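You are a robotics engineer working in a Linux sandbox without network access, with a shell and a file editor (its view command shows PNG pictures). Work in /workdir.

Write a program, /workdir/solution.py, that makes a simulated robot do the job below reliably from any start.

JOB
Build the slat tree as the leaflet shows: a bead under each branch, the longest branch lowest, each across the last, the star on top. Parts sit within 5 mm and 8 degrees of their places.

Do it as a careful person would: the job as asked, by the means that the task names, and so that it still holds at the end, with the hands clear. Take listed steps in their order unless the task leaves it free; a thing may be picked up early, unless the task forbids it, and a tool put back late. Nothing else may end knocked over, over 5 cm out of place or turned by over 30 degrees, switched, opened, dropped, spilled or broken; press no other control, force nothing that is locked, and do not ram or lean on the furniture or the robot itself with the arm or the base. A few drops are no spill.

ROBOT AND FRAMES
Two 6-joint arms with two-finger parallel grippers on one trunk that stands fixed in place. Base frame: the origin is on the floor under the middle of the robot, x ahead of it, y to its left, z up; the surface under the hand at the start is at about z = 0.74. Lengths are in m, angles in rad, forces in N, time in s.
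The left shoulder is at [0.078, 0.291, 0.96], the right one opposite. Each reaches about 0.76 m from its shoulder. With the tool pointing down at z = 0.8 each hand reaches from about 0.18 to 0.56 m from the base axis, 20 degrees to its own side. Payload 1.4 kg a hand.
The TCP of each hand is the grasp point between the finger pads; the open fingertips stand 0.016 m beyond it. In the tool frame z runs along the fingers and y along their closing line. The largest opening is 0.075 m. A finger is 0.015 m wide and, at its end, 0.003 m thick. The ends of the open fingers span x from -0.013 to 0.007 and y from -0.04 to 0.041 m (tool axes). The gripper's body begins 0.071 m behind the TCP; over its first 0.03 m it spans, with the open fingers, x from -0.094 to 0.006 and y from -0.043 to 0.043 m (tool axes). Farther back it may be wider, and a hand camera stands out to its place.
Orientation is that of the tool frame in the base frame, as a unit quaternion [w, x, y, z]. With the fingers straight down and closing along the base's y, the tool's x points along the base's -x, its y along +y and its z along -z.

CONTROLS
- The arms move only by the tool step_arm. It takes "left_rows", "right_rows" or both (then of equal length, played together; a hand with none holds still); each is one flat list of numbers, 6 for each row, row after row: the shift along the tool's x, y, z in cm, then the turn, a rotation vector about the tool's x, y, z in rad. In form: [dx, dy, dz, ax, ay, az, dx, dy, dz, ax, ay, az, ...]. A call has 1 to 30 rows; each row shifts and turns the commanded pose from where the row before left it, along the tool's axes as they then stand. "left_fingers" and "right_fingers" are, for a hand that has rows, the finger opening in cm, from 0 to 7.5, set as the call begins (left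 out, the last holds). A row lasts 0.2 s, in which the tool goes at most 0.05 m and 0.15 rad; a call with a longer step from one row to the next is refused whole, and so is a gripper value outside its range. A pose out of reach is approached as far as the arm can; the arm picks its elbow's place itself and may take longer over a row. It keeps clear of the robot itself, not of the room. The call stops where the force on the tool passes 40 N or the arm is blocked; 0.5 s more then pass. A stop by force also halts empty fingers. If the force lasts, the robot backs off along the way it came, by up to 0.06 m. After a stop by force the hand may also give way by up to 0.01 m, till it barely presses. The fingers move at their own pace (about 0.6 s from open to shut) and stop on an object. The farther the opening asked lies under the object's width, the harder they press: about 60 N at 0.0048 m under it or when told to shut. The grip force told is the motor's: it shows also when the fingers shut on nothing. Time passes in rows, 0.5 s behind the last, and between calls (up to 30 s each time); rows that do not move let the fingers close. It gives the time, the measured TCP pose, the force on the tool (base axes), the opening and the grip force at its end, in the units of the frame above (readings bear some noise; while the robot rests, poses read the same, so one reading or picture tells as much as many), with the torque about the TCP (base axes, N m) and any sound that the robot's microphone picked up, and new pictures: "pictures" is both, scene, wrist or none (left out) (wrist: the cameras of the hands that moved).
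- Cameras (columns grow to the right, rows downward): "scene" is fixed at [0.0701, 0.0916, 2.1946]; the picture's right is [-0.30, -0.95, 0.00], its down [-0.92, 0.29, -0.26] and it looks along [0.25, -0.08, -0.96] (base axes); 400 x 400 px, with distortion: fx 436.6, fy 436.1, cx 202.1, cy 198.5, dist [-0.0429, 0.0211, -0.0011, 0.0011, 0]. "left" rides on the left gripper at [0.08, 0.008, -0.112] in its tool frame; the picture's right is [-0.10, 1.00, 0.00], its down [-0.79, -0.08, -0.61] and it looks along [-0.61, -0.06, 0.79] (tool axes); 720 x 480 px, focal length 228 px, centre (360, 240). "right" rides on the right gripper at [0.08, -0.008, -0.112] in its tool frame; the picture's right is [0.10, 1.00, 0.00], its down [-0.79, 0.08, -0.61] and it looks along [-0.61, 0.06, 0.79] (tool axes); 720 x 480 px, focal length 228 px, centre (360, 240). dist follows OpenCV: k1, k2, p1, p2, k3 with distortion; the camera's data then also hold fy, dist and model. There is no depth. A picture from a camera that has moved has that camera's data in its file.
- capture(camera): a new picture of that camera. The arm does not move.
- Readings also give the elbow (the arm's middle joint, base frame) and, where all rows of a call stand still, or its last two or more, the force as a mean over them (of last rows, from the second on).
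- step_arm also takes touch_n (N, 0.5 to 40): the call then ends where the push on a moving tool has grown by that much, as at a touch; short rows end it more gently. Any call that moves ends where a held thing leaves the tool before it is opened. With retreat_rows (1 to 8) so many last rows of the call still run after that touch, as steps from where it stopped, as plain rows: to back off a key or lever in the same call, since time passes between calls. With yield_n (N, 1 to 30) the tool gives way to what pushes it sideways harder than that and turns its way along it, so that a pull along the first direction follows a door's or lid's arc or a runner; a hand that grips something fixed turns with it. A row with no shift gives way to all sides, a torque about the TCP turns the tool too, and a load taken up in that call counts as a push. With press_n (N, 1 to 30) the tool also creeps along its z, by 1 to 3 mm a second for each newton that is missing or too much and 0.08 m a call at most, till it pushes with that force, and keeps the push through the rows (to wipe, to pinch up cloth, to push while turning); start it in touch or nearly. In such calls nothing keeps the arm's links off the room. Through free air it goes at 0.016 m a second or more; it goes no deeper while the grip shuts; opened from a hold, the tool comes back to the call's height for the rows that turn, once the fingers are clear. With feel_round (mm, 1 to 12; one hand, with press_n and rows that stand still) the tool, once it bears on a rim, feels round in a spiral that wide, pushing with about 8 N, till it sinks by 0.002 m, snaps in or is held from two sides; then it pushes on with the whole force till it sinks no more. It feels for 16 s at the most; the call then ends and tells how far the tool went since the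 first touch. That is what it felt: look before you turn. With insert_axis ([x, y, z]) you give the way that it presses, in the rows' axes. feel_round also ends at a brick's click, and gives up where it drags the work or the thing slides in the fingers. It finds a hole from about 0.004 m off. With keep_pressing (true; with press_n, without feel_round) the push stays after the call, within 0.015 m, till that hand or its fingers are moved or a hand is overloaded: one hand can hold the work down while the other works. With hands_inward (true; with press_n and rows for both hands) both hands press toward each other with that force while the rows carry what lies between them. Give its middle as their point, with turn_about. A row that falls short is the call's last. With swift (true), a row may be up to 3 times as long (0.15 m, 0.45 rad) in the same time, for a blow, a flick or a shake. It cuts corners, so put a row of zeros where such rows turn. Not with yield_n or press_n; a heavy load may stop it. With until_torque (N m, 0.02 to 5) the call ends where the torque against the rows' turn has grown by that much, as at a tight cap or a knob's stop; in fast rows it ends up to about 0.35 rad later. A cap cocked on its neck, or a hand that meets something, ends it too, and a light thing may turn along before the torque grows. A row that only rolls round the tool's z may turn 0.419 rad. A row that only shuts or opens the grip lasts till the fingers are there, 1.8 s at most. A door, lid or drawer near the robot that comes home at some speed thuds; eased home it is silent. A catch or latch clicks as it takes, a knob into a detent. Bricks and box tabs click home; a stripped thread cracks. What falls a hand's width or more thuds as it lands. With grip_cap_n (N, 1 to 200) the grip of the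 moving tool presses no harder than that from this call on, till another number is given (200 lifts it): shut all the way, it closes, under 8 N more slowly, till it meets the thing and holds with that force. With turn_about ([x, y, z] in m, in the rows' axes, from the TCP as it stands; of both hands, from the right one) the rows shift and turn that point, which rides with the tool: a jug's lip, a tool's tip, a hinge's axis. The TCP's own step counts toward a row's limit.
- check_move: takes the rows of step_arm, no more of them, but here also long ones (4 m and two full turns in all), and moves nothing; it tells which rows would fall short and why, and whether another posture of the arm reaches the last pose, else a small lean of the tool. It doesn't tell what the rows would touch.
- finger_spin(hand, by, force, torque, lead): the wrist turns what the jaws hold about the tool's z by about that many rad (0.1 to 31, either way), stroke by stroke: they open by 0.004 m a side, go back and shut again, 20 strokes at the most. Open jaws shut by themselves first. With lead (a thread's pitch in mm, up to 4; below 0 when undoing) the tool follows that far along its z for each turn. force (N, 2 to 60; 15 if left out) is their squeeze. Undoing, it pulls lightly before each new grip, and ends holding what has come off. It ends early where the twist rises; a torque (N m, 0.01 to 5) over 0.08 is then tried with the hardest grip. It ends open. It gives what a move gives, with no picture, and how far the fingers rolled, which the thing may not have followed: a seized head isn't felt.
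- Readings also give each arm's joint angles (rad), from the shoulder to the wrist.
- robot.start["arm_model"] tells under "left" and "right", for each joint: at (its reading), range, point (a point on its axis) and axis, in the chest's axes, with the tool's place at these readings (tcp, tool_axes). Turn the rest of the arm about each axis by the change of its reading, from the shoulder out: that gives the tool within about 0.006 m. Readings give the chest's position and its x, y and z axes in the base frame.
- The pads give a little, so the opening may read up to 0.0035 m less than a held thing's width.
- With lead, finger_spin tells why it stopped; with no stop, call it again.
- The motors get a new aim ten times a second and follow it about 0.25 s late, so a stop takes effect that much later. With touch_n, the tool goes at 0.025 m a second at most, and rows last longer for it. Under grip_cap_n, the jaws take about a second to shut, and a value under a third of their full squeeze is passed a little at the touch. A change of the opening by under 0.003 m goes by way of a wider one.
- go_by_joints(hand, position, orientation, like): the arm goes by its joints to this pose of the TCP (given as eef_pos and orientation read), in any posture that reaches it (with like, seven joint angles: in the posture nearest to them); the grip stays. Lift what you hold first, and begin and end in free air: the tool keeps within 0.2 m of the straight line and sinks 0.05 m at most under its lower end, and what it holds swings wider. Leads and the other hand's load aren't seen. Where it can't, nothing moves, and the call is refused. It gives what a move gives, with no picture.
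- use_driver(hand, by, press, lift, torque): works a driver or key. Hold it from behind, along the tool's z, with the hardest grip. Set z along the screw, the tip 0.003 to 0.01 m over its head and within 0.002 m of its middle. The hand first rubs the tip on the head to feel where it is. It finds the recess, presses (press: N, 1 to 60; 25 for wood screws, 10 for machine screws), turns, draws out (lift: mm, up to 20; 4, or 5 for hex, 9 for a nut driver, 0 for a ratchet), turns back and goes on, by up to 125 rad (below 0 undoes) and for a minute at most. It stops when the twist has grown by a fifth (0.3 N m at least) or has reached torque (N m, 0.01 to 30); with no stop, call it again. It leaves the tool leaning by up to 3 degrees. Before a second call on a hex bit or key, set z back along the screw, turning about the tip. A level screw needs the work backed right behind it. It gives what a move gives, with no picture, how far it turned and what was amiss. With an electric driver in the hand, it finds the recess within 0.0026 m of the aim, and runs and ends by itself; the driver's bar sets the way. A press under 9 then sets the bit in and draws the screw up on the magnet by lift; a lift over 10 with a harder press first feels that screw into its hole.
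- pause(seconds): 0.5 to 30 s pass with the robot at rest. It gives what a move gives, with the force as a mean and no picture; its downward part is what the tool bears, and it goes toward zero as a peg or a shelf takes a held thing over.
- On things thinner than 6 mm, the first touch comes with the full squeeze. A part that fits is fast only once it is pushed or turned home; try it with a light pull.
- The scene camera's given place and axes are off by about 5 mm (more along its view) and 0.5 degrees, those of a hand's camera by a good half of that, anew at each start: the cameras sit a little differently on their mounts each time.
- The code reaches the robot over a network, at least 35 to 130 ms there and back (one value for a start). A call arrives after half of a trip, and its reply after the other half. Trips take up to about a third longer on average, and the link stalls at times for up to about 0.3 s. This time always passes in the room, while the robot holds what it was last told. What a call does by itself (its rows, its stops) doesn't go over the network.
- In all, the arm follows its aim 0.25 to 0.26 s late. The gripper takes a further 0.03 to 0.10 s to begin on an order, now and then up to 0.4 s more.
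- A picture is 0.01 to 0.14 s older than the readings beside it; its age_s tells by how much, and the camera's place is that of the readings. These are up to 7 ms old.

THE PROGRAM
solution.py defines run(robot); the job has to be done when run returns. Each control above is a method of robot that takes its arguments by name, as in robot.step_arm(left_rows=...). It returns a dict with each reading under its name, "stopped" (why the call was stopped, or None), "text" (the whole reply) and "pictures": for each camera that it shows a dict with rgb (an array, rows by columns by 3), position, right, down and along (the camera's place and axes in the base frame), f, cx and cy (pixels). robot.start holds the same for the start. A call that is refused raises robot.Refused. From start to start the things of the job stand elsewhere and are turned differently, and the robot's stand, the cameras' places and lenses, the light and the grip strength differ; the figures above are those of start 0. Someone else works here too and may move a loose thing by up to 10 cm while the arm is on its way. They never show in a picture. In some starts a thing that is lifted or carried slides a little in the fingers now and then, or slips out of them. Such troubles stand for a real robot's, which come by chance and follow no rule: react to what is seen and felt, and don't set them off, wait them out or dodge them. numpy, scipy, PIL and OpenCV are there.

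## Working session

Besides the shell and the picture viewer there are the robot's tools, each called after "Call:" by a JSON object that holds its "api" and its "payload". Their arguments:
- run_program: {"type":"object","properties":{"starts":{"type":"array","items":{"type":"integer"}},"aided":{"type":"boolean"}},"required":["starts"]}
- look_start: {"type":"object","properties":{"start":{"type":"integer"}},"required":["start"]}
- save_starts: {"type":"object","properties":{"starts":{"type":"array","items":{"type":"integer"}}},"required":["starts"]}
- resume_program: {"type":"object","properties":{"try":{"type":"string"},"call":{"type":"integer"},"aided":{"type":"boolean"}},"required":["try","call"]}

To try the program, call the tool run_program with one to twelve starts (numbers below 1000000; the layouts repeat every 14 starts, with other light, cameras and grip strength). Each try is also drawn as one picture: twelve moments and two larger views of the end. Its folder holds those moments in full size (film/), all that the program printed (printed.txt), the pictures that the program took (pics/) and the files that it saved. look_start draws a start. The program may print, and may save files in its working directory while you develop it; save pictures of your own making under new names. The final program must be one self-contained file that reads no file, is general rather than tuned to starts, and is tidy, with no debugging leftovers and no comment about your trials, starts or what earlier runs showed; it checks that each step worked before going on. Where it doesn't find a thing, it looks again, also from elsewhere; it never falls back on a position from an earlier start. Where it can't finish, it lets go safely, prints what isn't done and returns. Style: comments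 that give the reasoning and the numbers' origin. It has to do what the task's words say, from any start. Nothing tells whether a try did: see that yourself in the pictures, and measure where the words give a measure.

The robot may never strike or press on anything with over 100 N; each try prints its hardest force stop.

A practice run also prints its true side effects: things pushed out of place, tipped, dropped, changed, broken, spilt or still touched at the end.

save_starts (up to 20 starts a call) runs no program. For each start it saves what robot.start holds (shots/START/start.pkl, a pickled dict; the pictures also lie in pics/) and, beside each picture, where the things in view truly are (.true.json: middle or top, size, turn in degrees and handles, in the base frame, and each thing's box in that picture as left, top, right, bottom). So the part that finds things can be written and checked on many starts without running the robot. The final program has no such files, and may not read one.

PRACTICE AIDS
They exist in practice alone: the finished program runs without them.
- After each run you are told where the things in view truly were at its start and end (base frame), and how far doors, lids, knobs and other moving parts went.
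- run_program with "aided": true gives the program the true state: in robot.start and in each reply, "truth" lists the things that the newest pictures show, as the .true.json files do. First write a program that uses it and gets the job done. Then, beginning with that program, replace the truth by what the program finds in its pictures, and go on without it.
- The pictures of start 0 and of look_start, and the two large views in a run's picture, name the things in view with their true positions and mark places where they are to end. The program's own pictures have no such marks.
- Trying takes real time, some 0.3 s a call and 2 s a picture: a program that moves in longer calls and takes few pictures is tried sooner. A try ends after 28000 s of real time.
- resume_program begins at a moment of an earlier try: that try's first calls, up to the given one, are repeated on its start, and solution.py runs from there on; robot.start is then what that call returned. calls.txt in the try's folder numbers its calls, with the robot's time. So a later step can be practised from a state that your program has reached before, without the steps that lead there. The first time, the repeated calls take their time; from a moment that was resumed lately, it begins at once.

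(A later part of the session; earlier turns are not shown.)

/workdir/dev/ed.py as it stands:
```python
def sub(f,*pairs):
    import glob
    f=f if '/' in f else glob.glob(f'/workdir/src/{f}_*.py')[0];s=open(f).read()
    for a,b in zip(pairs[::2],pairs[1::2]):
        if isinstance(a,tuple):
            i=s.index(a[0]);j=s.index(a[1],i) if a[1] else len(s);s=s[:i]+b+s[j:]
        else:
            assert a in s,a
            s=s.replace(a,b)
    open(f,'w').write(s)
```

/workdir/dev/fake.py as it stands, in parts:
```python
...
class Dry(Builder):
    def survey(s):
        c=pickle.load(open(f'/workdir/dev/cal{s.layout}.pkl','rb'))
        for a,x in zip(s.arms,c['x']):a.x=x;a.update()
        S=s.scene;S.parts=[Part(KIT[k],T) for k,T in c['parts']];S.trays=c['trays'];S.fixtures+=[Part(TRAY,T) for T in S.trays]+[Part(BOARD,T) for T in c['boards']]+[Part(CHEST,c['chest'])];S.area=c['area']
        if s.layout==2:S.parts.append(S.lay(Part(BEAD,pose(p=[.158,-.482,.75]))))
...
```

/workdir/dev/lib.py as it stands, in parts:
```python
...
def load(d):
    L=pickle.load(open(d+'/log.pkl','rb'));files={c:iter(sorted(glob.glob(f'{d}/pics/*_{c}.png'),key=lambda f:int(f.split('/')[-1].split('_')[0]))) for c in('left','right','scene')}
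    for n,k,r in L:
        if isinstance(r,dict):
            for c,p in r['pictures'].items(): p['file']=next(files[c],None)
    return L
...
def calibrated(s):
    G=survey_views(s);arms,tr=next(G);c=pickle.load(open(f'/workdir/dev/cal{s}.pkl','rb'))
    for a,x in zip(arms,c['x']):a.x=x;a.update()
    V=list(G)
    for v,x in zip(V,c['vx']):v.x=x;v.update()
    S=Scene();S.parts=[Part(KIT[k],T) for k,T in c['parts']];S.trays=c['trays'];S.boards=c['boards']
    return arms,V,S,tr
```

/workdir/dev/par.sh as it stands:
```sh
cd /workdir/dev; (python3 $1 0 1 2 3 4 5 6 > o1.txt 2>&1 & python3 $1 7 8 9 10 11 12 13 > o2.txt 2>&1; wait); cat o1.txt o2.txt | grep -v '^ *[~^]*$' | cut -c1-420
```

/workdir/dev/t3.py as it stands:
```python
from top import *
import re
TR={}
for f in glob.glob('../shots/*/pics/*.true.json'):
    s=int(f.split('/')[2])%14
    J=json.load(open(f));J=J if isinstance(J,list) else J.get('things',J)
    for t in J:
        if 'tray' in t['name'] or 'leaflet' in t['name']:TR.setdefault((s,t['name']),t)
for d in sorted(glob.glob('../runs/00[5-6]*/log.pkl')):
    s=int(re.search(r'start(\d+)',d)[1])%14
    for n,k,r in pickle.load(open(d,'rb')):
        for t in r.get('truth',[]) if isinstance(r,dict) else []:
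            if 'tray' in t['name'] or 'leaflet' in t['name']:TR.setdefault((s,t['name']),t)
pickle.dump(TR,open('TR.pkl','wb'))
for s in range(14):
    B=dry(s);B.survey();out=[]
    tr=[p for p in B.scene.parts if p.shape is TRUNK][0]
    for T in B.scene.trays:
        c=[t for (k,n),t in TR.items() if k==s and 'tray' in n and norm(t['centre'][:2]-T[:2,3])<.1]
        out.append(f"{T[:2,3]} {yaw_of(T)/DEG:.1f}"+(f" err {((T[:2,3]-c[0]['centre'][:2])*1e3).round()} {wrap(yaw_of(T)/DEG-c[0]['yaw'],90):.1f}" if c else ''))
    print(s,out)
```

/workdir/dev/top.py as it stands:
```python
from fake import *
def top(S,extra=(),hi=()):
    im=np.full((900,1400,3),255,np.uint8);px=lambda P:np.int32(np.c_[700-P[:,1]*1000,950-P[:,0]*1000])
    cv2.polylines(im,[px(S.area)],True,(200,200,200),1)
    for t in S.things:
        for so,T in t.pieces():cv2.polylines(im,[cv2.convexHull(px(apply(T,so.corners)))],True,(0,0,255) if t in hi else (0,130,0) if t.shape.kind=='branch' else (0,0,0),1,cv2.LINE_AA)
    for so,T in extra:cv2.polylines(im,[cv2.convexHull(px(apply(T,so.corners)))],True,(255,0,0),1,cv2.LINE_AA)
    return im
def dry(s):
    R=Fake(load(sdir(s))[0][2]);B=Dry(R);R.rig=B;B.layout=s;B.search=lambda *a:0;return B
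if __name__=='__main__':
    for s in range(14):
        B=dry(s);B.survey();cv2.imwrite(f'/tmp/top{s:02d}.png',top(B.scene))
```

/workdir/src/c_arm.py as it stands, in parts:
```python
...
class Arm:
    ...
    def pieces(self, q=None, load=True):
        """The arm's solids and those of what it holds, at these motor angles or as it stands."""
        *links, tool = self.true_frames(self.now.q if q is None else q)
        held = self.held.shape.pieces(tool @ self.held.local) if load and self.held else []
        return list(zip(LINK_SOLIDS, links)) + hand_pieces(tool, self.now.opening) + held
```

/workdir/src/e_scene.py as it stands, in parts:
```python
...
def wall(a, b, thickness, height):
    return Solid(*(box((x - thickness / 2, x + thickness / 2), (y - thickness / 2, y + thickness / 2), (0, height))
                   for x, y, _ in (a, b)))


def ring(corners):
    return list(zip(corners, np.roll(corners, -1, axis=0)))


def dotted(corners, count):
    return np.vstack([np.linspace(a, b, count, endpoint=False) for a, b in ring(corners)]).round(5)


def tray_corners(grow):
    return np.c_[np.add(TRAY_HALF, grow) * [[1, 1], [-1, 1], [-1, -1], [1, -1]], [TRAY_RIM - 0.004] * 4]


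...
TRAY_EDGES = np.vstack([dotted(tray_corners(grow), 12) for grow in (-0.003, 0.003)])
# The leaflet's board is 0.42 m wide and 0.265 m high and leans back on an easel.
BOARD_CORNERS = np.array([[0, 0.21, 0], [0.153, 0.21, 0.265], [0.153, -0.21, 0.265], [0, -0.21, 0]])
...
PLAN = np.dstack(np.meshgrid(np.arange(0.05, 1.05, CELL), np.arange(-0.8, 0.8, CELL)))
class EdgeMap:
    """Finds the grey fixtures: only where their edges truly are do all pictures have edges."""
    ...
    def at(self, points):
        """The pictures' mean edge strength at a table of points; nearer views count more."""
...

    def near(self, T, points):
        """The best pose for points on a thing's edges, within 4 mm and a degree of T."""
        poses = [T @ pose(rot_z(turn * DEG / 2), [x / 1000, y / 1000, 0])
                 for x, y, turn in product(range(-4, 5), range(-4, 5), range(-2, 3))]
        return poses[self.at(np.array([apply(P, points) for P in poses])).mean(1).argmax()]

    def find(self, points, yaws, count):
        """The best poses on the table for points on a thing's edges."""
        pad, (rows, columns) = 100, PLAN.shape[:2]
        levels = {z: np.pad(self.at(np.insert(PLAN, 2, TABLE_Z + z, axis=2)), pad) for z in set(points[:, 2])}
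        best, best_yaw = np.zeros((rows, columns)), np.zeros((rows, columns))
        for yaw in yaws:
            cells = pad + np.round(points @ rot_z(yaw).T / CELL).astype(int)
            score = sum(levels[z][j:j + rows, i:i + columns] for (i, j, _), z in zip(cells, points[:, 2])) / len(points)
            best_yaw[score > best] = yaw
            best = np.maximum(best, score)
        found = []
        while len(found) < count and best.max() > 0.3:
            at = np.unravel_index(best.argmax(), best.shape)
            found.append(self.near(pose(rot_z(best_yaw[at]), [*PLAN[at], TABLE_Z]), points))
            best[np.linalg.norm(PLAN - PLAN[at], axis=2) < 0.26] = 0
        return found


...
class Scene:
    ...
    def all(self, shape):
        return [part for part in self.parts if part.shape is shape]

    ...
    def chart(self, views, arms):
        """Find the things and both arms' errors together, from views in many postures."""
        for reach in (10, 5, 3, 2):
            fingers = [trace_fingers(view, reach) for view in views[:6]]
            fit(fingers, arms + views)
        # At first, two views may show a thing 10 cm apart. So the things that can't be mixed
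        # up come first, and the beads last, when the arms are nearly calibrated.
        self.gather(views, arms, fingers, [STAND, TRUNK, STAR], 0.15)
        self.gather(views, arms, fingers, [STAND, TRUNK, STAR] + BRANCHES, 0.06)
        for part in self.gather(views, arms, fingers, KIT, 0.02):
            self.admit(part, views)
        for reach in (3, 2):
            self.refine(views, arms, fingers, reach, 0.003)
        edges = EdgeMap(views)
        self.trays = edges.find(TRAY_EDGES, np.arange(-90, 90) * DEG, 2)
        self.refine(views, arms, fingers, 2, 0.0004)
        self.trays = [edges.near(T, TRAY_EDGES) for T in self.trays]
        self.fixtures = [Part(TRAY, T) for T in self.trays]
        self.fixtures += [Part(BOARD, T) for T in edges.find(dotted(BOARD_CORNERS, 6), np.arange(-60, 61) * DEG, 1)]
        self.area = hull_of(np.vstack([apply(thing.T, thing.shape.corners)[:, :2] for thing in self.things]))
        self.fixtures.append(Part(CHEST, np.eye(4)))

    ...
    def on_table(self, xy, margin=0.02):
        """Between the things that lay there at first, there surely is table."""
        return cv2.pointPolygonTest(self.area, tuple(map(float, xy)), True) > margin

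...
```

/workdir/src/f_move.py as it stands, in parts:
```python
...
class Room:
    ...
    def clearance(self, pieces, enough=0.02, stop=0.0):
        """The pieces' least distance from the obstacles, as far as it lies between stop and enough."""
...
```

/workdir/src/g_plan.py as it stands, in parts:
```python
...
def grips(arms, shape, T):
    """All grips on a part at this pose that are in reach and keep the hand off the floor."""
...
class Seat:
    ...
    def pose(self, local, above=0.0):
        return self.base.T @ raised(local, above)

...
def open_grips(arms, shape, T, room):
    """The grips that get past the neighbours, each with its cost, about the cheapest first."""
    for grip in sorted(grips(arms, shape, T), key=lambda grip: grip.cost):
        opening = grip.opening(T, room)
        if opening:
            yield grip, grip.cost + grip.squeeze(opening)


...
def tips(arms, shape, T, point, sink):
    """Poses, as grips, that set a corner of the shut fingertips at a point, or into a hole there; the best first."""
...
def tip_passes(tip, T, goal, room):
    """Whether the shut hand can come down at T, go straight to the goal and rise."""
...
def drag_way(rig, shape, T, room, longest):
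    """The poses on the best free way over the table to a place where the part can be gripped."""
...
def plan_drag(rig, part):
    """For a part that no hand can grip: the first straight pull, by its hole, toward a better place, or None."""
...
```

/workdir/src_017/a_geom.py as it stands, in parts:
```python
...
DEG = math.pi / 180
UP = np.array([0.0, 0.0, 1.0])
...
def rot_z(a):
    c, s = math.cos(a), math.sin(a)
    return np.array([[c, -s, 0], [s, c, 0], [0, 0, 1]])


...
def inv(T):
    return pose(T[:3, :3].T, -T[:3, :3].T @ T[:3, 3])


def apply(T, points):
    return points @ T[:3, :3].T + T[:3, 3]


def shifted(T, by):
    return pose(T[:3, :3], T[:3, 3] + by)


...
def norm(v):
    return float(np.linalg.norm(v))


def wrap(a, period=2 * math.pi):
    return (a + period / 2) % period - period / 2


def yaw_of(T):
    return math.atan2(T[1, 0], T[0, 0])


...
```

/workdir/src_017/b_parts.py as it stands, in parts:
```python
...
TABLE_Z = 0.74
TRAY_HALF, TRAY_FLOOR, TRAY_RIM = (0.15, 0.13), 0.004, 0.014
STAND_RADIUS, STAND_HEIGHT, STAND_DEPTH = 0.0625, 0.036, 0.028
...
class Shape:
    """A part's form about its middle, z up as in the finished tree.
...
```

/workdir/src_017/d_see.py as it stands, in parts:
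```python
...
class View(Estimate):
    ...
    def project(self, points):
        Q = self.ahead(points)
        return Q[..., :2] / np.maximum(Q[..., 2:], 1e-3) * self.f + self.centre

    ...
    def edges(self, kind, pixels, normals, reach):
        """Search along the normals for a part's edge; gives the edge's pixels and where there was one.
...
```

View /tmp/m.png

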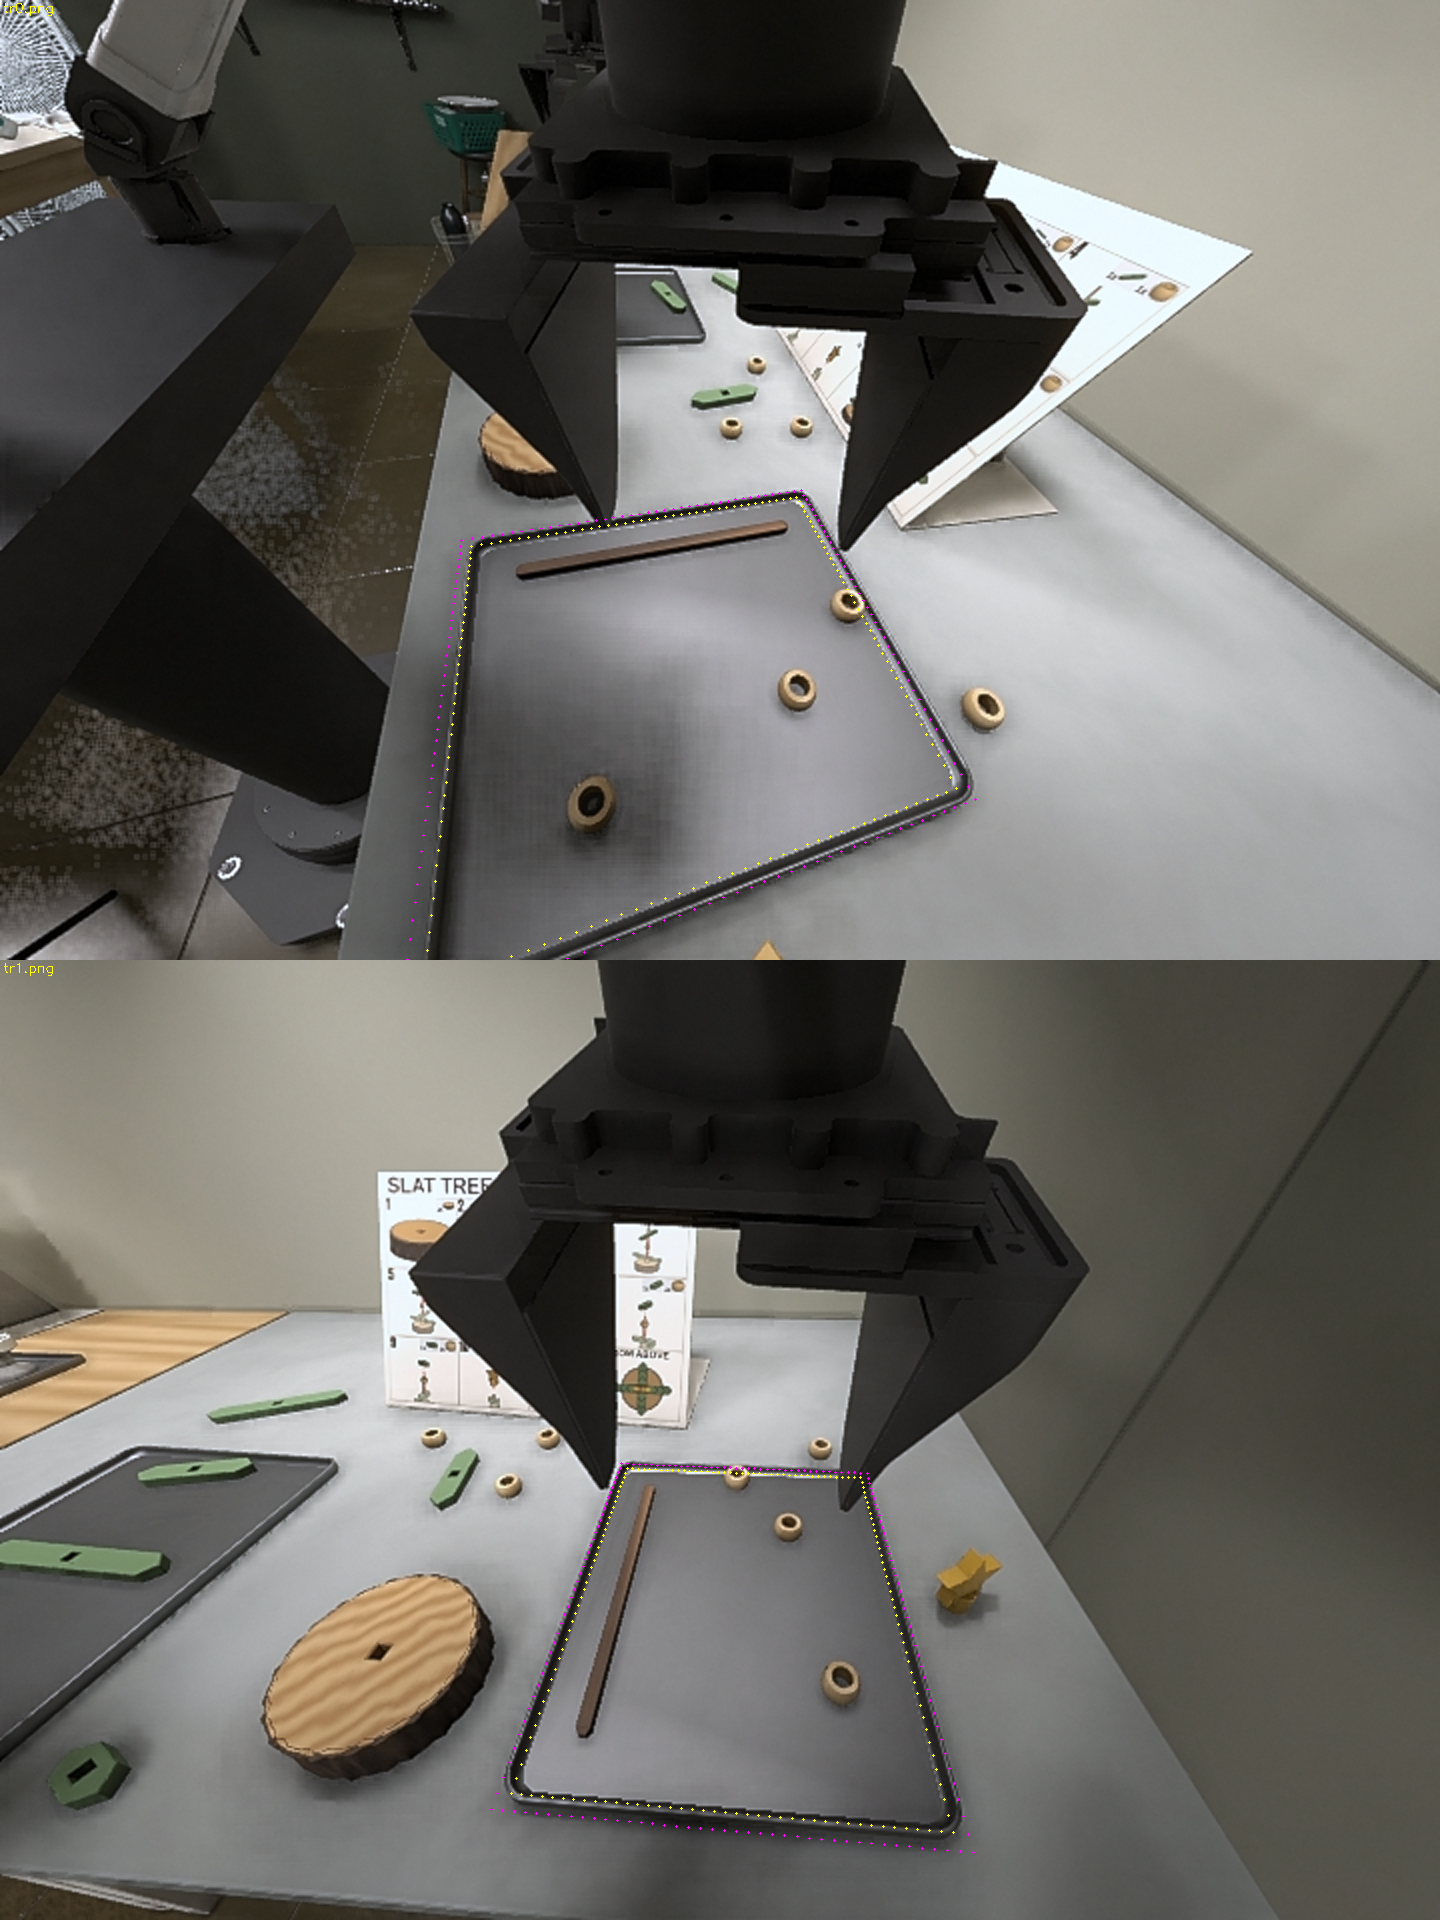

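```bash
cd /workdir/dev; cat > t5.py <<'E'
from top import *
TR=pickle.load(open('TR.pkl','rb'))
D=np.arange(-.015,.0151,.0005);Z=np.arange(-.004,.0201,.0005)
acc=np.zeros((3,2,len(Z),len(D)));cnt=np.zeros((2,len(Z),len(D)))
for s in (2,8,9):
    arms,V,S,tr=calibrated(s);E=EdgeMap(V)
    for (k,n),t in TR.items():
        if k!=s or 'tray' not in n:continue
        T=pose(rot_z((t['yaw']+90)*DEG),[*t['centre'][:2],TABLE_Z]);print(s,t['centre'],t['yaw'])
        for a,b in ring(tray_corners(0)*[1,1,0]):
            nrm=(a+b)/norm(a+b)
            for sh in np.linspace(.1,.9,9):
                p=a+(b-a)*sh;P=apply(T,p+D[None,:,None]*nrm+Z[:,None,None]*UP)
                for v in V:
                    e=apply(inv(T),v.eye)-p
                    if norm(e)>.35:continue
                    px=np.float32(v.project(P));val=cv2.remap(E.edges[v],px,None,cv2.INTER_LINEAR,borderValue=math.nan)
                    if not np.isfinite(val).all():continue
                    L=np.log(cv2.remap(v.maps[...,0].copy(),px,None,cv2.INTER_CUBIC)+10)
                    o=int(e@nrm>0);acc[0,o]+=val;acc[1,o]+=np.gradient(L,axis=1);acc[2,o]+=L-L.mean();cnt[o]+=1
M=acc/cnt
ims=[np.hstack([cv2.resize(cv2.normalize(m[::-1],None,0,255,cv2.NORM_MINMAX),None,fx=8,fy=8,interpolation=0) for m in row]) for row in M]
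im=cv2.cvtColor(np.uint8(np.vstack(ims)),cv2.COLOR_GRAY2BGR)
for r in range(3):
  for c in range(2):
    f=lambda d,z:(int(c*len(D)*8+(d+.015)/.0005*8+4),int(r*len(Z)*8+(.02-z)/.0005*8+4))
    cv2.polylines(im,[np.array([f(-.015,.004),f(0,.004),f(0,.014),f(.005,.014),f(.005,0),f(.015,0)])],False,(255,0,255),1)
cv2.imwrite('/tmp/m.png',im)
E
python3 t5.py
```

```text
2 [0.345, 0.235, 0.747] -90.0
2 [0.345, -0.395, 0.747] -90.0
8 [0.495, -0.245, 0.747] -90.0
9 [0.415, -0.295, 0.747] -90.0
9 [0.395, 0.335, 0.747] -90.0
```

View /tmp/m.png

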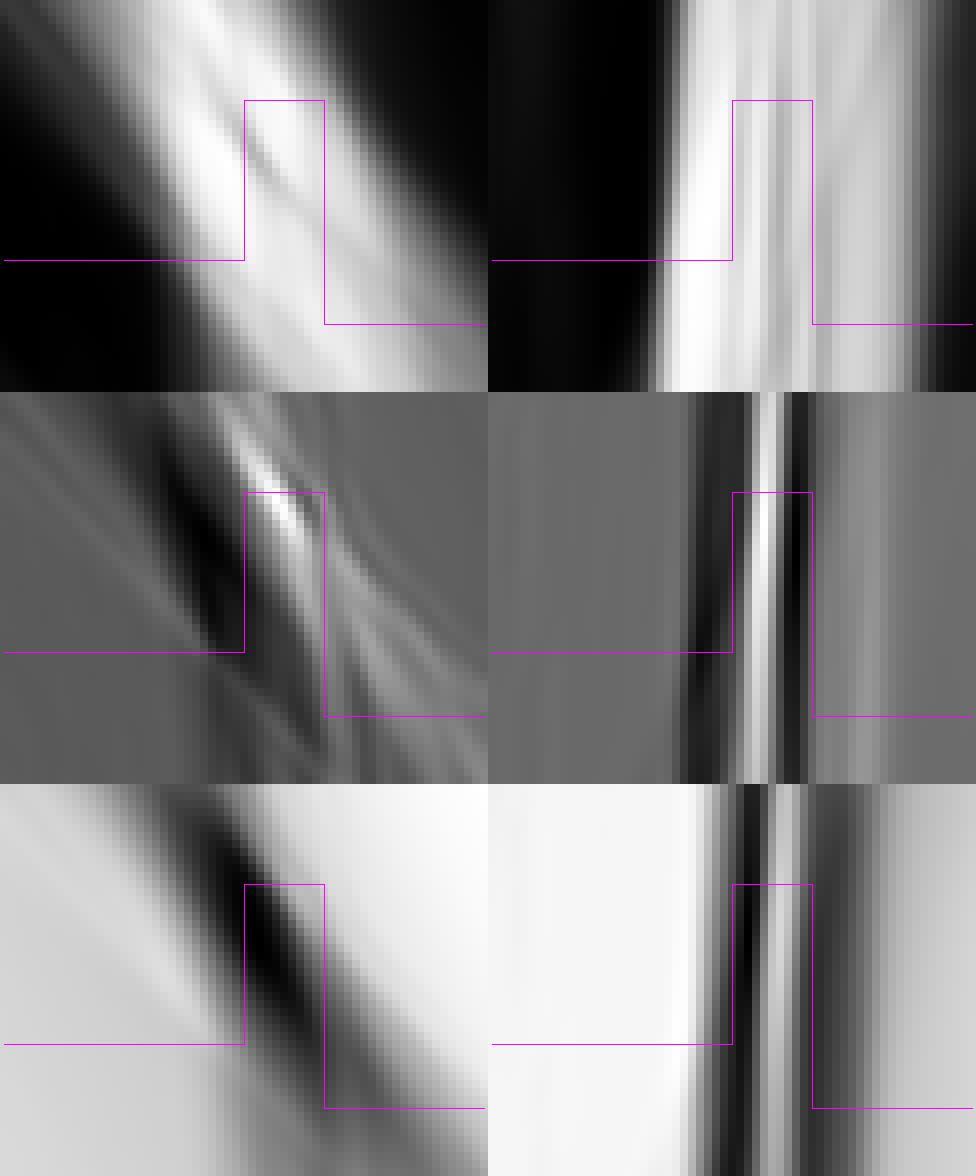

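```bash
cd /workdir/dev; sed -i "s#glob.glob('../runs/00\[5-6\]\*/log.pkl')#glob.glob('../runs/00[569]*/log.pkl')+glob.glob('../runs/01*/log.pkl')#" t3.py; python3 t3.py; cat > t6.py <<'E'
from top import *
TR=pickle.load(open('TR.pkl','rb'))
def line(d,z):
    C=np.c_[np.add((.15,.13),d)*[[1,1],[-1,1],[-1,-1],[1,-1]],[z]*4]
    return np.vstack([np.linspace(a,b,14)[1:-1] for a,b in ring(C)])
TP={'a':[(1,-.0025,.004),(-1,-.0075,.004)],'b':[(1,-.0025,.004),(-1,-.0075,.004),(1,.004,.014),(-1,.009,.016)],'c':[(2,.003,.01),(-1,-.007,.008),(-1,.011,.014)],'d':[(1,-.002,.004),(-1,-.007,.008),(1,.004,.014),(-1,.010,.016)]}
for s in map(int,sys.argv[1:]):
    arms,V,S,tr=calibrated(s);E=EdgeMap(V)
    for T in S.trays:
        c=[t for (k,n),t in TR.items() if k==s and 'tray' in n and norm(t['centre'][:2]-T[:2,3])<.1]
        ref=(np.array(c[0]['centre'][:2]),c[0]['yaw']) if c else (T[:2,3],yaw_of(T)/DEG)
        poses=[T@pose(rot_z(turn*DEG/2),[x/1000,y/1000,0]) for x,y,turn in product(range(-9,10),range(-9,10),range(-3,4))]
        f=lambda P:f"{((P[:2,3]-ref[0])*1e3).round().astype(int)} {wrap(yaw_of(P)/DEG-ref[1],90):4.1f}"
        out=[f(T)]
        for k,tp in TP.items():
            sc=sum(w*E.at(np.array([apply(P,line(d,z)) for P in poses])).mean(1) for w,d,z in tp);out.append(f(poses[sc.argmax()]))
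        print(s,'T' if c else '?',ref[0],' | '.join(f'{o:14s}' for o in out))
E
bash par.sh t6.py
```

```text
0 ['[ 0.439 -0.351] 3.0', '[0.376 0.329] 4.0']
1 ['[ 0.463 -0.235] 0.0', '[0.445 0.385] 0.0']
2 ['[0.344 0.235] 0.5 err [-1.  0.] 0.5', '[ 0.347 -0.396] 0.0 err [ 2. -1.] 0.0']
3 ['[0.431 0.302] 5.0', '[ 0.494 -0.411] 4.0']
4 ['[0.395 0.235] -0.0', '[ 0.407 -0.403] -0.5']
5 ['[0.487 0.353] -3.0', '[ 0.487 -0.244] -0.5']
6 ['[ 0.384 -0.312] -2.5', '[0.389 0.351] 3.5']
7 ['[0.437 0.306] -2.0 err [-2. -0.] 0.0', '[ 0.445 -0.345] -0.0 err [-0. -0.] 0.0']
8 ['[ 0.493 -0.245] 0.0 err [-2.  0.] 0.0', '[0.494 0.384] 0.0']
9 ['[0.394 0.335] 0.0 err [-1.  0.] 0.0', '[ 0.414 -0.295] 0.0 err [-1.  0.] 0.0']
10 ['[0.554 0.399] 1.0', '[ 0.539 -0.294] -0.0']
11 ['[0.395 0.186] 0.0', '[ 0.394 -0.444] 0.0']
12 ['[0.494 0.284] 0.0', '[ 0.522 -0.41 ] 6.5']
13 ['[0.439 0.4  ] 0.0 err [-1. -1.] 0.0', '[ 0.444 -0.246] -0.0 err [-1. -1.] 0.0']
0 ? [ 0.439 -0.351] [0 0]  0.0     | [1 1]  0.0     | [1 1]  0.0     | [1 0]  0.0     | [1 1]  0.0    
0 ? [0.376 0.329] [0 0]  0.0     | [0 0]  0.0     | [-1  0]  0.0   | [-1  0]  0.0   | [-1  0]  0.0  
1 ? [ 0.463 -0.235] [0 0]  0.0     | [0 0]  0.0     | [ 0 -1]  0.0   | [4 0]  0.5     | [ 0 -1]  0.5  
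1 ? [0.445 0.385] [0 0]  0.0     | [-1  0]  0.0   | [-1  0]  0.0   | [1 0]  0.0     | [-1 -1]  0.0  
2 T [0.345 0.235] [-1  0]  0.5   | [-1  1]  0.5   | [-2  1]  0.5   | [ 0 -1]  0.5   | [-2 -1]  0.5  
2 T [ 0.345 -0.395] [ 2 -1]  0.0   | [ 2 -1]  0.5   | [ 1 -1]  0.5   | [ 3 -1]  0.5   | [ 1 -1]  0.5  
3 ? [0.431 0.302] [0 0]  0.0     | [0 1]  0.0     | [0 1]  0.0     | [4 0]  0.0     | [0 1]  0.0    
3 ? [ 0.494 -0.411] [0 0]  0.0     | [6 0]  0.0     | [6 0]  0.0     | [9 1]  0.5     | [7 0]  0.5    
4 ? [0.395 0.235] [0 0]  0.0     | [-1  0]  0.0   | [-1  1]  0.0   | [0 0]  0.0     | [-2  1]  0.0  
4 ? [ 0.407 -0.403] [0 0]  0.0     | [0 1]  0.0     | [0 0]  0.5     | [5 0]  0.5     | [0 0]  1.0    
5 ? [0.487 0.353] [0 0]  0.0     | [0 1]  0.0     | [1 0]  0.0     | [5 0]  0.5     | [2 1]  0.5    
5 ? [ 0.487 -0.244] [0 0]  0.0     | [5 1]  0.5     | [6 0]  0.0     | [7 1]  0.0     | [6 0]  0.0    
6 ? [ 0.384 -0.312] [0 0]  0.0     | [0 1]  0.5     | [0 1]  0.5     | [-1  0]  0.0   | [-1  1]  0.5  
6 ? [0.389 0.351] [0 0]  0.0     | [1 0]  0.0     | [0 1]  0.5     | [-1  1]  0.0   | [0 1]  0.0    
7 T [0.439 0.306] [-2  0]  0.0   | [-1  0]  0.0   | [-1  0]  0.5   | [ 3 -1]  0.5   | [-1  0]  0.5  
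7 T [ 0.445 -0.345] [0 0]  0.0     | [1 1]  0.0     | [1 0]  0.5     | [5 0]  0.0     | [1 1]  0.5    
8 T [ 0.495 -0.245] [-2  0]  0.0   | [-1  0]  0.0   | [0 0]  0.0     | [1 0]  0.0     | [ 1 -1]  0.0  
8 ? [0.494 0.384] [0 0]  0.0     | [0 0]  0.0     | [1 0]  0.0     | [4 2]  0.0     | [2 2]  0.0    
9 T [0.395 0.335] [-1  0]  0.0   | [ 0 -1]  0.0   | [-1 -1]  0.0   | [-2  0]  0.0   | [-1  1]  0.0  
9 T [ 0.415 -0.295] [-1  0]  0.0   | [-1  0]  0.0   | [-1  1]  0.0   | [-3  0]  0.0   | [-1  0]  0.0  
10 ? [0.554 0.399] [0 0]  0.0     | [2 1]  0.5     | [4 1]  0.5     | [7 0]  0.0     | [4 1]  0.5    
10 ? [ 0.539 -0.294] [0 0]  0.0     | [ 4 -1]  0.0   | [ 5 -1]  0.0   | [7 0]  0.0     | [ 5 -1]  0.0  
11 ? [0.395 0.186] [0 0]  0.0     | [0 0]  0.0     | [0 0]  0.0     | [ 1 -1] -0.5   | [0 0]  0.0    
11 ? [ 0.394 -0.444] [0 0]  0.0     | [0 0]  0.0     | [0 0]  0.0     | [-1 -1]  0.5   | [ 0 -1]  0.5  
12 ? [0.494 0.284] [0 0]  0.0     | [1 0] -0.5     | [1 0] -0.5     | [3 0]  0.0     | [2 0] -0.5    
12 ? [ 0.522 -0.41 ] [0 0]  0.0     | [5 2]  0.0     | [6 2]  0.0     | [7 0]  0.0     | [6 0]  0.0    
13 T [0.44  0.401] [-1 -1]  0.0   | [-1  0]  0.0   | [-1  0]  0.0   | [3 0]  0.0     | [-1  1]  0.0  
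13 T [ 0.445 -0.245] [-1 -1]  0.0   | [-1 -1]  0.0   | [-1 -1]  0.0   | [3 0]  0.0     | [-1 -1]  0.0  
```

```bash
cd /workdir/dev; python3 - <<'E'
from ed import sub
sub('b','TRAY_HALF, TRAY_FLOOR, TRAY_RIM = (0.15, 0.13), 0.004, 0.014','TRAY_HALF, TRAY_FLOOR, TRAY_RIM = (0.153, 0.133), 0.004, 0.014')
sub('e',('def tray_corners','# The leaflet'),'''def tray_corners(grow, z):
    return np.c_[np.add(TRAY_HALF, grow) * [[1, 1], [-1, 1], [-1, -1], [1, -1]], [z] * 4]


# A tray's rim is 4 mm thick, and its place is known to 1 mm. It shows edges from its inner
# foot to its outer top; 5 mm beyond these, the tray's floor and the table are plain.
TRAY = Shape("tray", [wall(a, b, 0.006, TRAY_RIM) for a, b in ring(tray_corners(0, 0))])
TRAY_EDGES, TRAY_PLAIN = (np.vstack([dotted(tray_corners(*line), 12) for line in lines])
                          for lines in (((-0.0055, 0.004), (0.001, 0.014)), ((-0.0105, 0.004), (0.006, 0.016))))
''',('    def near(self','    def find('),'''    def sharpen(self, tray):
        """A tray's best pose within 9 mm and 1.5 degrees of this one."""
        poses = [tray @ pose(rot_z(turn * DEG / 2), [x / 1000, y / 1000, 0])
                 for x, y, turn in product(range(-9, 10), range(-9, 10), range(-3, 4))]
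        edges, plain = (self.at(np.array([apply(T, points) for T in poses])) for points in (TRAY_EDGES, TRAY_PLAIN))
        return poses[(edges - plain).mean(1).argmax()]

''','found.append(self.near(pose(rot_z(best_yaw[at]), [*PLAN[at], TABLE_Z]), points))','found.append(pose(rot_z(best_yaw[at]), [*PLAN[at], TABLE_Z]))',
'edges.near(T, TRAY_EDGES)','edges.sharpen(T)')
E
cat v3.py; bash par.sh v3.py; python3 t3.py
```

```text
from lib import *
LOG=lambda *a:0
KN={'tree bead':'bead','tree branch':'branch','log slice stand':'stand','square tree trunk':'trunk','tree top star':'star'}
for s in map(int,sys.argv[1:]):
    G=survey_views(s);arms,tr=next(G);V=list(G);t=time.time();S=Scene();S.chart(V,arms);t=time.time()-t
    A=[];B=[];dy=[]
    for p in S.parts:
        c=[q for q in tr if KN.get(q['name'])==p.shape.kind and (p.shape.kind!='branch' or abs(q['size'][0]-p.shape.length)<.005)]
        if not c: print('  no truth',p.shape.name,p.T[:3,3],yaw_of(p.T)/DEG);continue
        q=min(c,key=lambda q:norm(q['centre']-p.T[:3,3]));A.append(p.T[:3,3]);B.append(q['centre'])
        if p.shape.kind in('branch','stand','star'):dy.append((p.shape.kind[:4],round(wrap(yaw_of(p.T)-q['yaw']*DEG,p.shape.period)/DEG,1)))
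    A=np.array(A);B=np.array(B);a=A-A.mean(0);b=B-B.mean(0);z=((b[:,0]+1j*b[:,1])*(a[:,0]-1j*a[:,1])).sum()/(a[:,:2]**2).sum()
    e=a@rot_z(np.angle(z)).T-b
    M=[m for v in V for p in S.parts for m in trace(v,p,S.parts,2)]
    X=np.array([v.x*v.spread for v in V])
    print(s,f'{t:.0f}s n',len(S.parts),'shift',(A-B).mean(0)*1e3,'chest',S.fixtures[-1].T[0,3].round(3),len(S.fixtures),'rot %.2f scale %.4f'%(np.angle(z)/DEG,abs(z)),'max',abs(e).max(0)*1e3,'agree %.2f'%min(agreement(M,p)[0] for p in S.parts),'twist',X[:,:3].std(0)/DEG,X[:,3:].std(0)*1e3,[d for d in dy if d[0]!='bran' or abs(d[1])>1.5],'xmax',[round(float(abs(a.x).max()),1) for a in arms])
    pickle.dump(dict(x=[a.x for a in arms],parts=[(KIT.index(p.shape),p.T) for p in S.parts],trays=S.trays,chest=S.fixtures[-1].T,area=S.area,boards=[f.T for f in S.fixtures if f.shape is BOARD],vx=[v.x for v in V]),open(f'cal{s}.pkl','wb'))
  no truth star [ 0.493 -0.109  0.771] -74.83627506416558
0 15s n 17 shift [-0.093 -0.39  -0.012] chest 0.0 4 rot -0.12 scale 1.0013 max [0.763 0.986 0.472] agree 0.71 twist [0.066 0.077 0.143] [0.304 0.629 0.271] [('stan', 0.1)] xmax [0.9, 1.0]
  no truth star [ 0.605 -0.023  0.771] 39.17714162201006
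1 17s n 17 shift [-0.212  0.499 -0.013] chest 0.0 4 rot -0.05 scale 1.0013 max [0.537 0.818 0.378] agree 0.65 twist [0.059 0.074 0.124] [0.394 0.442 0.244] [('stan', 1.7)] xmax [1.1, 1.5]
2 14s n 16 shift [ 0.481 -0.613 -0.01 ] chest 0.0 4 rot -0.27 scale 0.9997 max [0.632 0.502 0.562] agree 0.61 twist [0.084 0.07  0.127] [0.407 0.462 0.302] [('stan', 0.8), ('star', -0.8)] xmax [1.1, 0.9]
  no truth star [ 0.589 -0.381  0.776] 106.71882782672458
3 16s n 17 shift [-0.163  0.323 -0.047] chest 0.0 4 rot -0.14 scale 1.0000 max [0.613 0.539 0.665] agree 0.62 twist [0.071 0.074 0.116] [0.356 0.672 0.271] [('stan', 2.5)] xmax [1.5, 1.2]
4 15s n 17 shift [ 0.092  0.121 -0.004] chest 0.0 4 rot -0.11 scale 1.0010 max [0.505 0.824 0.484] agree 0.64 twist [0.063 0.064 0.115] [0.399 0.503 0.253] [('stan', 1.2), ('bran', 1.6), ('star', 1.0)] xmax [1.5, 1.1]
5 15s n 17 shift [-0.409 -0.71   0.004] chest 0.0 4 rot -0.02 scale 1.0012 max [0.574 0.95  0.41 ] agree 0.67 twist [0.091 0.078 0.138] [0.331 0.621 0.289] [('stan', 2.0), ('star', 0.2)] xmax [1.4, 1.9]
6 16s n 17 shift [-0.214  0.352 -0.007] chest 0.0 4 rot -0.04 scale 1.0008 max [0.636 0.639 0.428] agree 0.69 twist [0.076 0.069 0.095] [0.365 0.426 0.244] [('stan', 0.9), ('star', -0.6)] xmax [1.0, 1.5]
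7 15s n 17 shift [ 0.313 -0.375 -0.001] chest 0.0 4 rot -0.16 scale 1.0012 max [0.568 1.714 0.527] agree 0.54 twist [0.077 0.073 0.104] [0.396 0.584 0.273] [('stan', 1.4), ('star', 0.9)] xmax [1.1, 1.3]
8 16s n 17 shift [-0.187 -0.113 -0.002] chest 0.0 4 rot 0.05 scale 1.0011 max [0.503 0.748 0.483] agree 0.64 twist [0.068 0.069 0.131] [0.333 0.532 0.237] [('stan', 1.3), ('star', 0.5)] xmax [1.7, 1.2]
9 13s n 17 shift [-0.093  0.196 -0.005] chest 0.0 4 rot 0.06 scale 1.0010 max [0.608 0.816 0.444] agree 0.70 twist [0.098 0.045 0.129] [0.432 0.538 0.251] [('stan', 0.9), ('star', -0.4)] xmax [1.9, 1.5]
10 17s n 17 shift [-0.659  0.44  -0.005] chest 0.0 4 rot -0.07 scale 1.0024 max [0.627 1.168 0.38 ] agree 0.64 twist [0.063 0.065 0.105] [0.427 0.471 0.259] [('stan', 2.0), ('star', -1.6)] xmax [1.4, 1.4]
11 16s n 17 shift [-0.102  0.567 -0.002] chest 0.0 4 rot 0.13 scale 1.0009 max [0.445 1.009 0.274] agree 0.64 twist [0.081 0.05  0.098] [0.417 0.563 0.226] [('stan', 1.8), ('star', -0.0)] xmax [1.8, 1.3]
  no truth star [ 0.546 -0.568  0.771] -93.91693149507249
12 15s n 17 shift [-0.109 -0.449 -0.012] chest 0.0 4 rot 0.08 scale 1.0020 max [0.608 0.839 0.34 ] agree 0.70 twist [0.074 0.078 0.107] [0.24  0.523 0.254] [('stan', -2.9)] xmax [2.0, 1.4]
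13 16s n 17 shift [-0.586 -0.404 -0.004] chest 0.0 4 rot 0.01 scale 1.0003 max [0.539 0.792 0.494] agree 0.65 twist [0.089 0.077 0.145] [0.361 0.626 0.277] [('stan', 3.7), ('star', -1.9)] xmax [2.4, 1.3]
0 ['[ 0.44 -0.35] 3.0', '[0.376 0.33 ] 4.0']
1 ['[0.444 0.385] 0.0', '[ 0.463 -0.236] -0.0']
2 ['[ 0.346 -0.396] 0.5 err [ 1. -1.] 0.5', '[0.343 0.236] 0.5 err [-2.  1.] 0.5']
3 ['[ 0.501 -0.41 ] 4.0', '[0.431 0.303] 5.0']
4 ['[0.394 0.236] -0.0', '[ 0.407 -0.402] -0.5']
5 ['[ 0.493 -0.244] 0.0', '[0.488 0.353] -3.0']
6 ['[0.39 0.35] 3.5', '[ 0.384 -0.311] -2.0']
7 ['[ 0.446 -0.345] -0.0 err [1. 0.] 0.0', '[0.438 0.305] -1.5 err [-1. -1.] 0.5']
8 ['[ 0.495 -0.245] -0.0 err [-0.  0.] 0.0', '[0.494 0.384] 0.0']
9 ['[0.394 0.334] 0.0 err [-1. -1.] 0.0', '[ 0.414 -0.294] 0.0 err [-1.  1.] 0.0']
10 ['[0.558 0.4  ] 1.5', '[ 0.544 -0.295] -0.0']
11 ['[0.395 0.186] -0.0', '[ 0.394 -0.444] 0.0']
12 ['[0.495 0.284] 0.0', '[ 0.527 -0.408] 7.0']
13 ['[ 0.444 -0.246] -0.0 err [-1. -1.] 0.0', '[0.439 0.401] 0.0 err [-1.  0.] 0.0']
```

```bash
cd /workdir/dev; cat > t7.py <<'E'
from top import *
B=dry(2);B.survey();S=B.scene
p=[p for p in S.parts if p.shape.length==.136][0]
S.parts=[q for q in S.parts if q.shape.length<.137]
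shape,T,room=p.shape,p.T,B.room(p)
print('clear',room.clearance(shape.pieces(T)))
hole = T[:3, 3] + shape.height / 2 * UP
hooks = tips(B.arms, shape, T, hole, True);print(len(hooks))
hooks = [hook for hook in hooks if tip_passes(hook, T, T, room)];print(len(hooks),[(h.arm.name,round(h.cost,2)) for h in hooks])
way=drag_way(B,shape,T,room,.6);print([w[:2,3] for w in way])
print(plan_drag(B,p))
for dy in np.arange(-.2,.3,.02):
    P=shifted(T,[0,dy,0]);print(round(dy,2),S.on_table(P[:2,3],0),round(room.clearance(shape.pieces(P)),4),len(grips(B.arms,shape,P)),len(list(open_grips(B.arms,shape,P,room))))
E
python3 t7.py
```

```text
clear -0.0012928659299355494
0
0 []
[]
None
-0.2 True 0.02 0 0
-0.18 True 0.0121 0 0
-0.16 True 0.0012 0 0
-0.14 True -0.0001 0 0
-0.12 True -0.0002 0 0
-0.1 True -0.0004 0 0
-0.08 True -0.0006 0 0
-0.06 True -0.0008 0 0
-0.04 True -0.0009 0 0
-0.02 True -0.0011 0 0
-0.0 True -0.0013 0 0
0.02 True -0.0015 0 0
0.04 True -0.0016 0 0
0.06 True -0.0018 0 0
0.08 True -0.002 0 0
0.1 True -0.0022 0 0
0.12 False -0.0022 0 0
0.14 False -0.0021 0 0
0.16 False -0.002 2 0
0.18 False -0.0018 7 1
0.2 False -0.0017 9 6
0.22 False -0.0016 9 9
0.24 False 0.0043 10 9
0.26 False 0.0058 14 10
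0.28 False 0.0141 20 14
```

```bash
cd /workdir; diff src_017/g_plan.py src/g_plan.py | head -150; diff src_017/c_arm.py src/c_arm.py
```

```text
47c47
<     """A cost that grows as these poses near the arm's limits; infinite beyond them."""
---
>     """A cost that grows as these poses near the arm's limits (infinite beyond them) or poses that have failed."""
53c53,54
<         cost = max(cost, 0.08 / room)
---
>         failures = sum(norm((tool - T) * [0.1, 0.1, 0.1, 1]) < 0.025 for T in arm.failed)  # 25 mm or 10 degrees
>         cost = max(cost, 0.08 / room + 0.3 * failures)
68,70c69,71
<         hand = hand_pieces(self.tool(T), self.width + 0.01)
<         rise = max(0, apply(T, self.shape.corners)[:, 2].min() + FLOOR_GAP - lowest(hand[:6]))
<         return rise if lowest(hand[6:]) + rise > TABLE_Z + TRAY_FLOOR + 0.004 else math.inf
---
>         tool, floor = self.tool(T), apply(T, self.shape.corners)[:, 2].min()
>         rise = max(0, floor + FLOOR_GAP - lowest(finger_pieces(tool, self.width + 0.01)))
>         return rise if lowest(body_pieces(tool)) + rise > TABLE_Z + TRAY_FLOOR + 0.004 else math.inf
84,85c85,88
<         if strain(self.arm, *way) < math.inf and room.clear(self.arm.pieces(self.arm.motors_for(way[-1])[0])[:3], 0.015):
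<             for spare in (0.022, 0.014, 0.009):
---
>         if (strain(self.arm, *way) < math.inf and room.clear(self.arm.links(way[-1]), 0.015)
>                 and room.clear(finger_pieces(way[-1], self.width), 0.0015)  # or they would pinch a tray's rim too
>                 and all(room.clear(body_pieces(tool), 0.006) for tool in way[::-1])):
>             for spare in (0.022, 0.015, 0.009):
87,90c90,91
<                 hands = [hand_pieces(tool, opening) for tool in way[::-1]]
<                 if not all(room.clear(hand[6:], 0.006) for hand in hands):
<                     break
<                 if all(room.clear(hand[:6], margin) for hand, margin in zip(hands, (0.0015, 0.002, 0.006))):
---
>                 if all(room.clear(finger_pieces(tool, opening), margin)
>                        for tool, margin in zip(way[::-1], (spare / 6, spare / 6, 0.006))):
124a126,131
>     def fill(self, part, local):
>         """Let a part ride on the seat's base. Trunk and holes have about 0.6 mm of play, which allows some 2 degrees."""
>         play = [0.02, 0.02, 0.02, 0.002, 0.002, 0.001] if self.shape is TRUNK else [0.015, 0.015, 0.03, 4e-4, 4e-4, 7e-4]
>         part.parent = self.base
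>         return part.expect(pose(rot_z(yaw_of(local)), local[:3, 3]), play)
> 
145,148c152,154
<             links = grip.arm.pieces(grip.arm.motors_for(tool)[0])[:3]
<             hand, away = (hand_pieces(T, grip.width + RELEASE) for T in (tool, backed(tool, RETREAT)))
<             if not (room.clear(hand[:6], 0.0005) and room.clear(hand[6:] + away + links, 0.004)
<                     and lowest(hand) > TABLE_Z + 0.01):
---
>             fingers = finger_pieces(tool, grip.width + RELEASE)
>             rest = body_pieces(tool) + hand_pieces(backed(tool, RETREAT), grip.width + RELEASE) + grip.arm.links(tool)
>             if not (room.clear(fingers, 0.0005) and room.clear(rest, 0.004) and lowest(rest) > TABLE_Z + 0.01):
168c174
<     room = rig.room(None, part, alone=True)
---
>     room = rig.room(part)
199c205
<     rooms = rig.room(None, part, alone=True), rig.room(None, part, stand, alone=True)
---
>     rooms = rig.room(part), rig.room(part, stand)
222c228
<     room = rig.room(None, part, alone=True)
---
>     room = rig.room(part)
248,250c254,256
<         hand = hand_pieces(tool, SHUT)
<         if not (strain(tip.arm, tool) < math.inf and lowest(hand[6:]) > TABLE_Z + 0.012 and room.clear(hand[:6], 0.002)
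<                 and room.clear(hand[6:] + tip.arm.pieces(tip.arm.motors_for(tool)[0])[:3], 0.006)):
---
>         if not (strain(tip.arm, tool) < math.inf and lowest(body_pieces(tool)) > TABLE_Z + 0.012
>                 and room.clear(finger_pieces(tool, SHUT), 0.002)
>                 and room.clear(body_pieces(tool) + tip.arm.links(tool), 0.006)):
256,258c262,264
<     """The poses on the shortest free way over the table to a place where the part is easy to grip."""
<     gap = min(0.005, room.clearance(shape.pieces(T), stop=-1) - 0.002)
<     queue, tried = [(0, [(0, 0)])], set()
---
>     """The poses on the best free way over the table to a place where the part can be gripped."""
>     gap = np.clip(room.clearance(shape.pieces(T)) - 0.002, 0, 0.005)
>     queue, tried, best = [(0, [(0, 0)])], set(), []
263c269
<             way = [shifted(T, rot_z(yaw_of(T)) @ [*cell, 0] * 0.015) for cell in cells]
---
>             way = [shifted(T, rot_z(yaw_of(T)) @ [*cell, 0] * 0.012) for cell in cells]
266,267c272,274
<             if length > 0.02 and any(cost < 1.2 for _, cost in islice(open_grips(rig.arms, shape, way[-1], room), 3)):
<                 return way
---
>             for _, cost in islice(open_grips(rig.arms, shape, way[-1], room), 3 * (length > 0.02)):
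>                 if length + 0.1 * max(0, cost - 1.1) < longest:  # an easy grip is worth some centimetres more
>                     longest, best = length + 0.1 * max(0, cost - 1.1), way
269,270c276,277
<                 heapq.heappush(queue, (length + 0.015 * norm(step), cells + [tuple(np.add(cells[-1], step))]))
<     return []
---
>                 heapq.heappush(queue, (length + 0.012 * norm(step), cells + [tuple(np.add(cells[-1], step))]))
>     return best
275,284c282,292
<     shape, T, room = part.shape, part.T, rig.room(None, part, alone=True)
<     way = drag_way(rig, shape, T, room, 0.5)[:9] if shape.rims and abs(T[2, 2]) > 0.9 else []
<     if way:
<         gap = min(room.clearance(shape.pieces(P), 0.005, -1) for P in way) - 0.002
<         hooks = [tip for tip in tips(rig.arms, shape, T, T[:3, 3] + shape.height / 2 * UP, True) if tip_passes(tip, T, T, room)]
<         for goal in way[:0:-1]:
<             if all(room.clear(shape.pieces(P), gap) for P in between(T, goal, 0.01)):
<                 for hook in hooks:
<                     if tip_passes(hook, T, goal, room):
<                         return Plan(hook.cost, part, hook, goal)
---
>     shape, T, room = part.shape, part.T, rig.room(part)
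>     hole = T[:3, 3] + shape.height / 2 * UP
>     hooks = tips(rig.arms, shape, T, hole, True) if shape.rims and abs(T[2, 2]) > 0.9 else []
>     hooks = [hook for hook in hooks if tip_passes(hook, T, T, room)]
>     way = drag_way(rig, shape, T, room, 0.6)[:11] if hooks else []
>     gap = min((room.clearance(shape.pieces(P), 0.005) for P in way[1:]), default=0) - 0.002
>     for goal in way[:0:-1]:
>         if all(room.clear(shape.pieces(P), gap) for P in between(T, goal, 0.012)):
>             for hook in hooks:
>                 if tip_passes(hook, T, goal, room):
>                     return Plan(hook.cost, part, hook, goal)
290c298
<     shape, T, room = part.shape, part.T, rig.room(None, part, alone=True)
---
>     shape, T, room = part.shape, part.T, rig.room(part)
292c300
<     gap, itself = min(0.005, room.clearance(shape.pieces(T), stop=-1) - 0.002), Room([part])
---
>     gap, itself = np.clip(room.clearance(shape.pieces(T)) - 0.002, 0, 0.005), Room([part])
297c305
<         if all(room.clear(shape.pieces(S @ T), gap) for S in swings) and drag_way(rig, shape, swings[-1] @ T, room, 0.08):
---
>         if all(room.clear(shape.pieces(S @ T), gap) for S in swings) and drag_way(rig, shape, swings[-1] @ T, room, 0.1):
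43a44,52
> def finger_pieces(tool, opening):
>     return [(solid, shifted(tool, tool[:3, 1] * side * opening / 2))
>             for side, solids in FINGER_SOLIDS.items() for solid in solids]
> 
> 
> def body_pieces(tool, camera=True):
>     return [(solid, tool) for solid in HAND_SOLIDS + CAMERA_SOLIDS * camera]
> 
> 
45,47c54
<     fingers = [(solid, shifted(tool, tool[:3, 1] * side * opening / 2))
<                for side, solids in FINGER_SOLIDS.items() for solid in solids]
<     return fingers + [(solid, tool) for solid in HAND_SOLIDS + CAMERA_SOLIDS * camera]
---
>     return finger_pieces(tool, opening) + body_pieces(tool, camera)
52a60,63
> class Mishap(Exception):
>     """A step did not work; it is taken up anew after a fresh look."""
> 
> 
81a93
>         self.failed = []  # tool poses at which a step went wrong
180c192,196
<         return bool(self.held) and self.now.opening > self.width / 2
---
>         return bool(self.held) and self.width / 2 < self.now.opening < self.width + 0.004
> 
>     def mishap(self, tool, what):
>         self.failed.append(tool)
>         return Mishap(f"the {self.name} hand {what}")
209a226,229
> 
>     def links(self, tool):
>         """The solids of the arm behind the hand, with the tool at this pose."""
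>         return list(zip(LINK_SOLIDS, self.true_frames(self.motors_for(tool)[0])))
```

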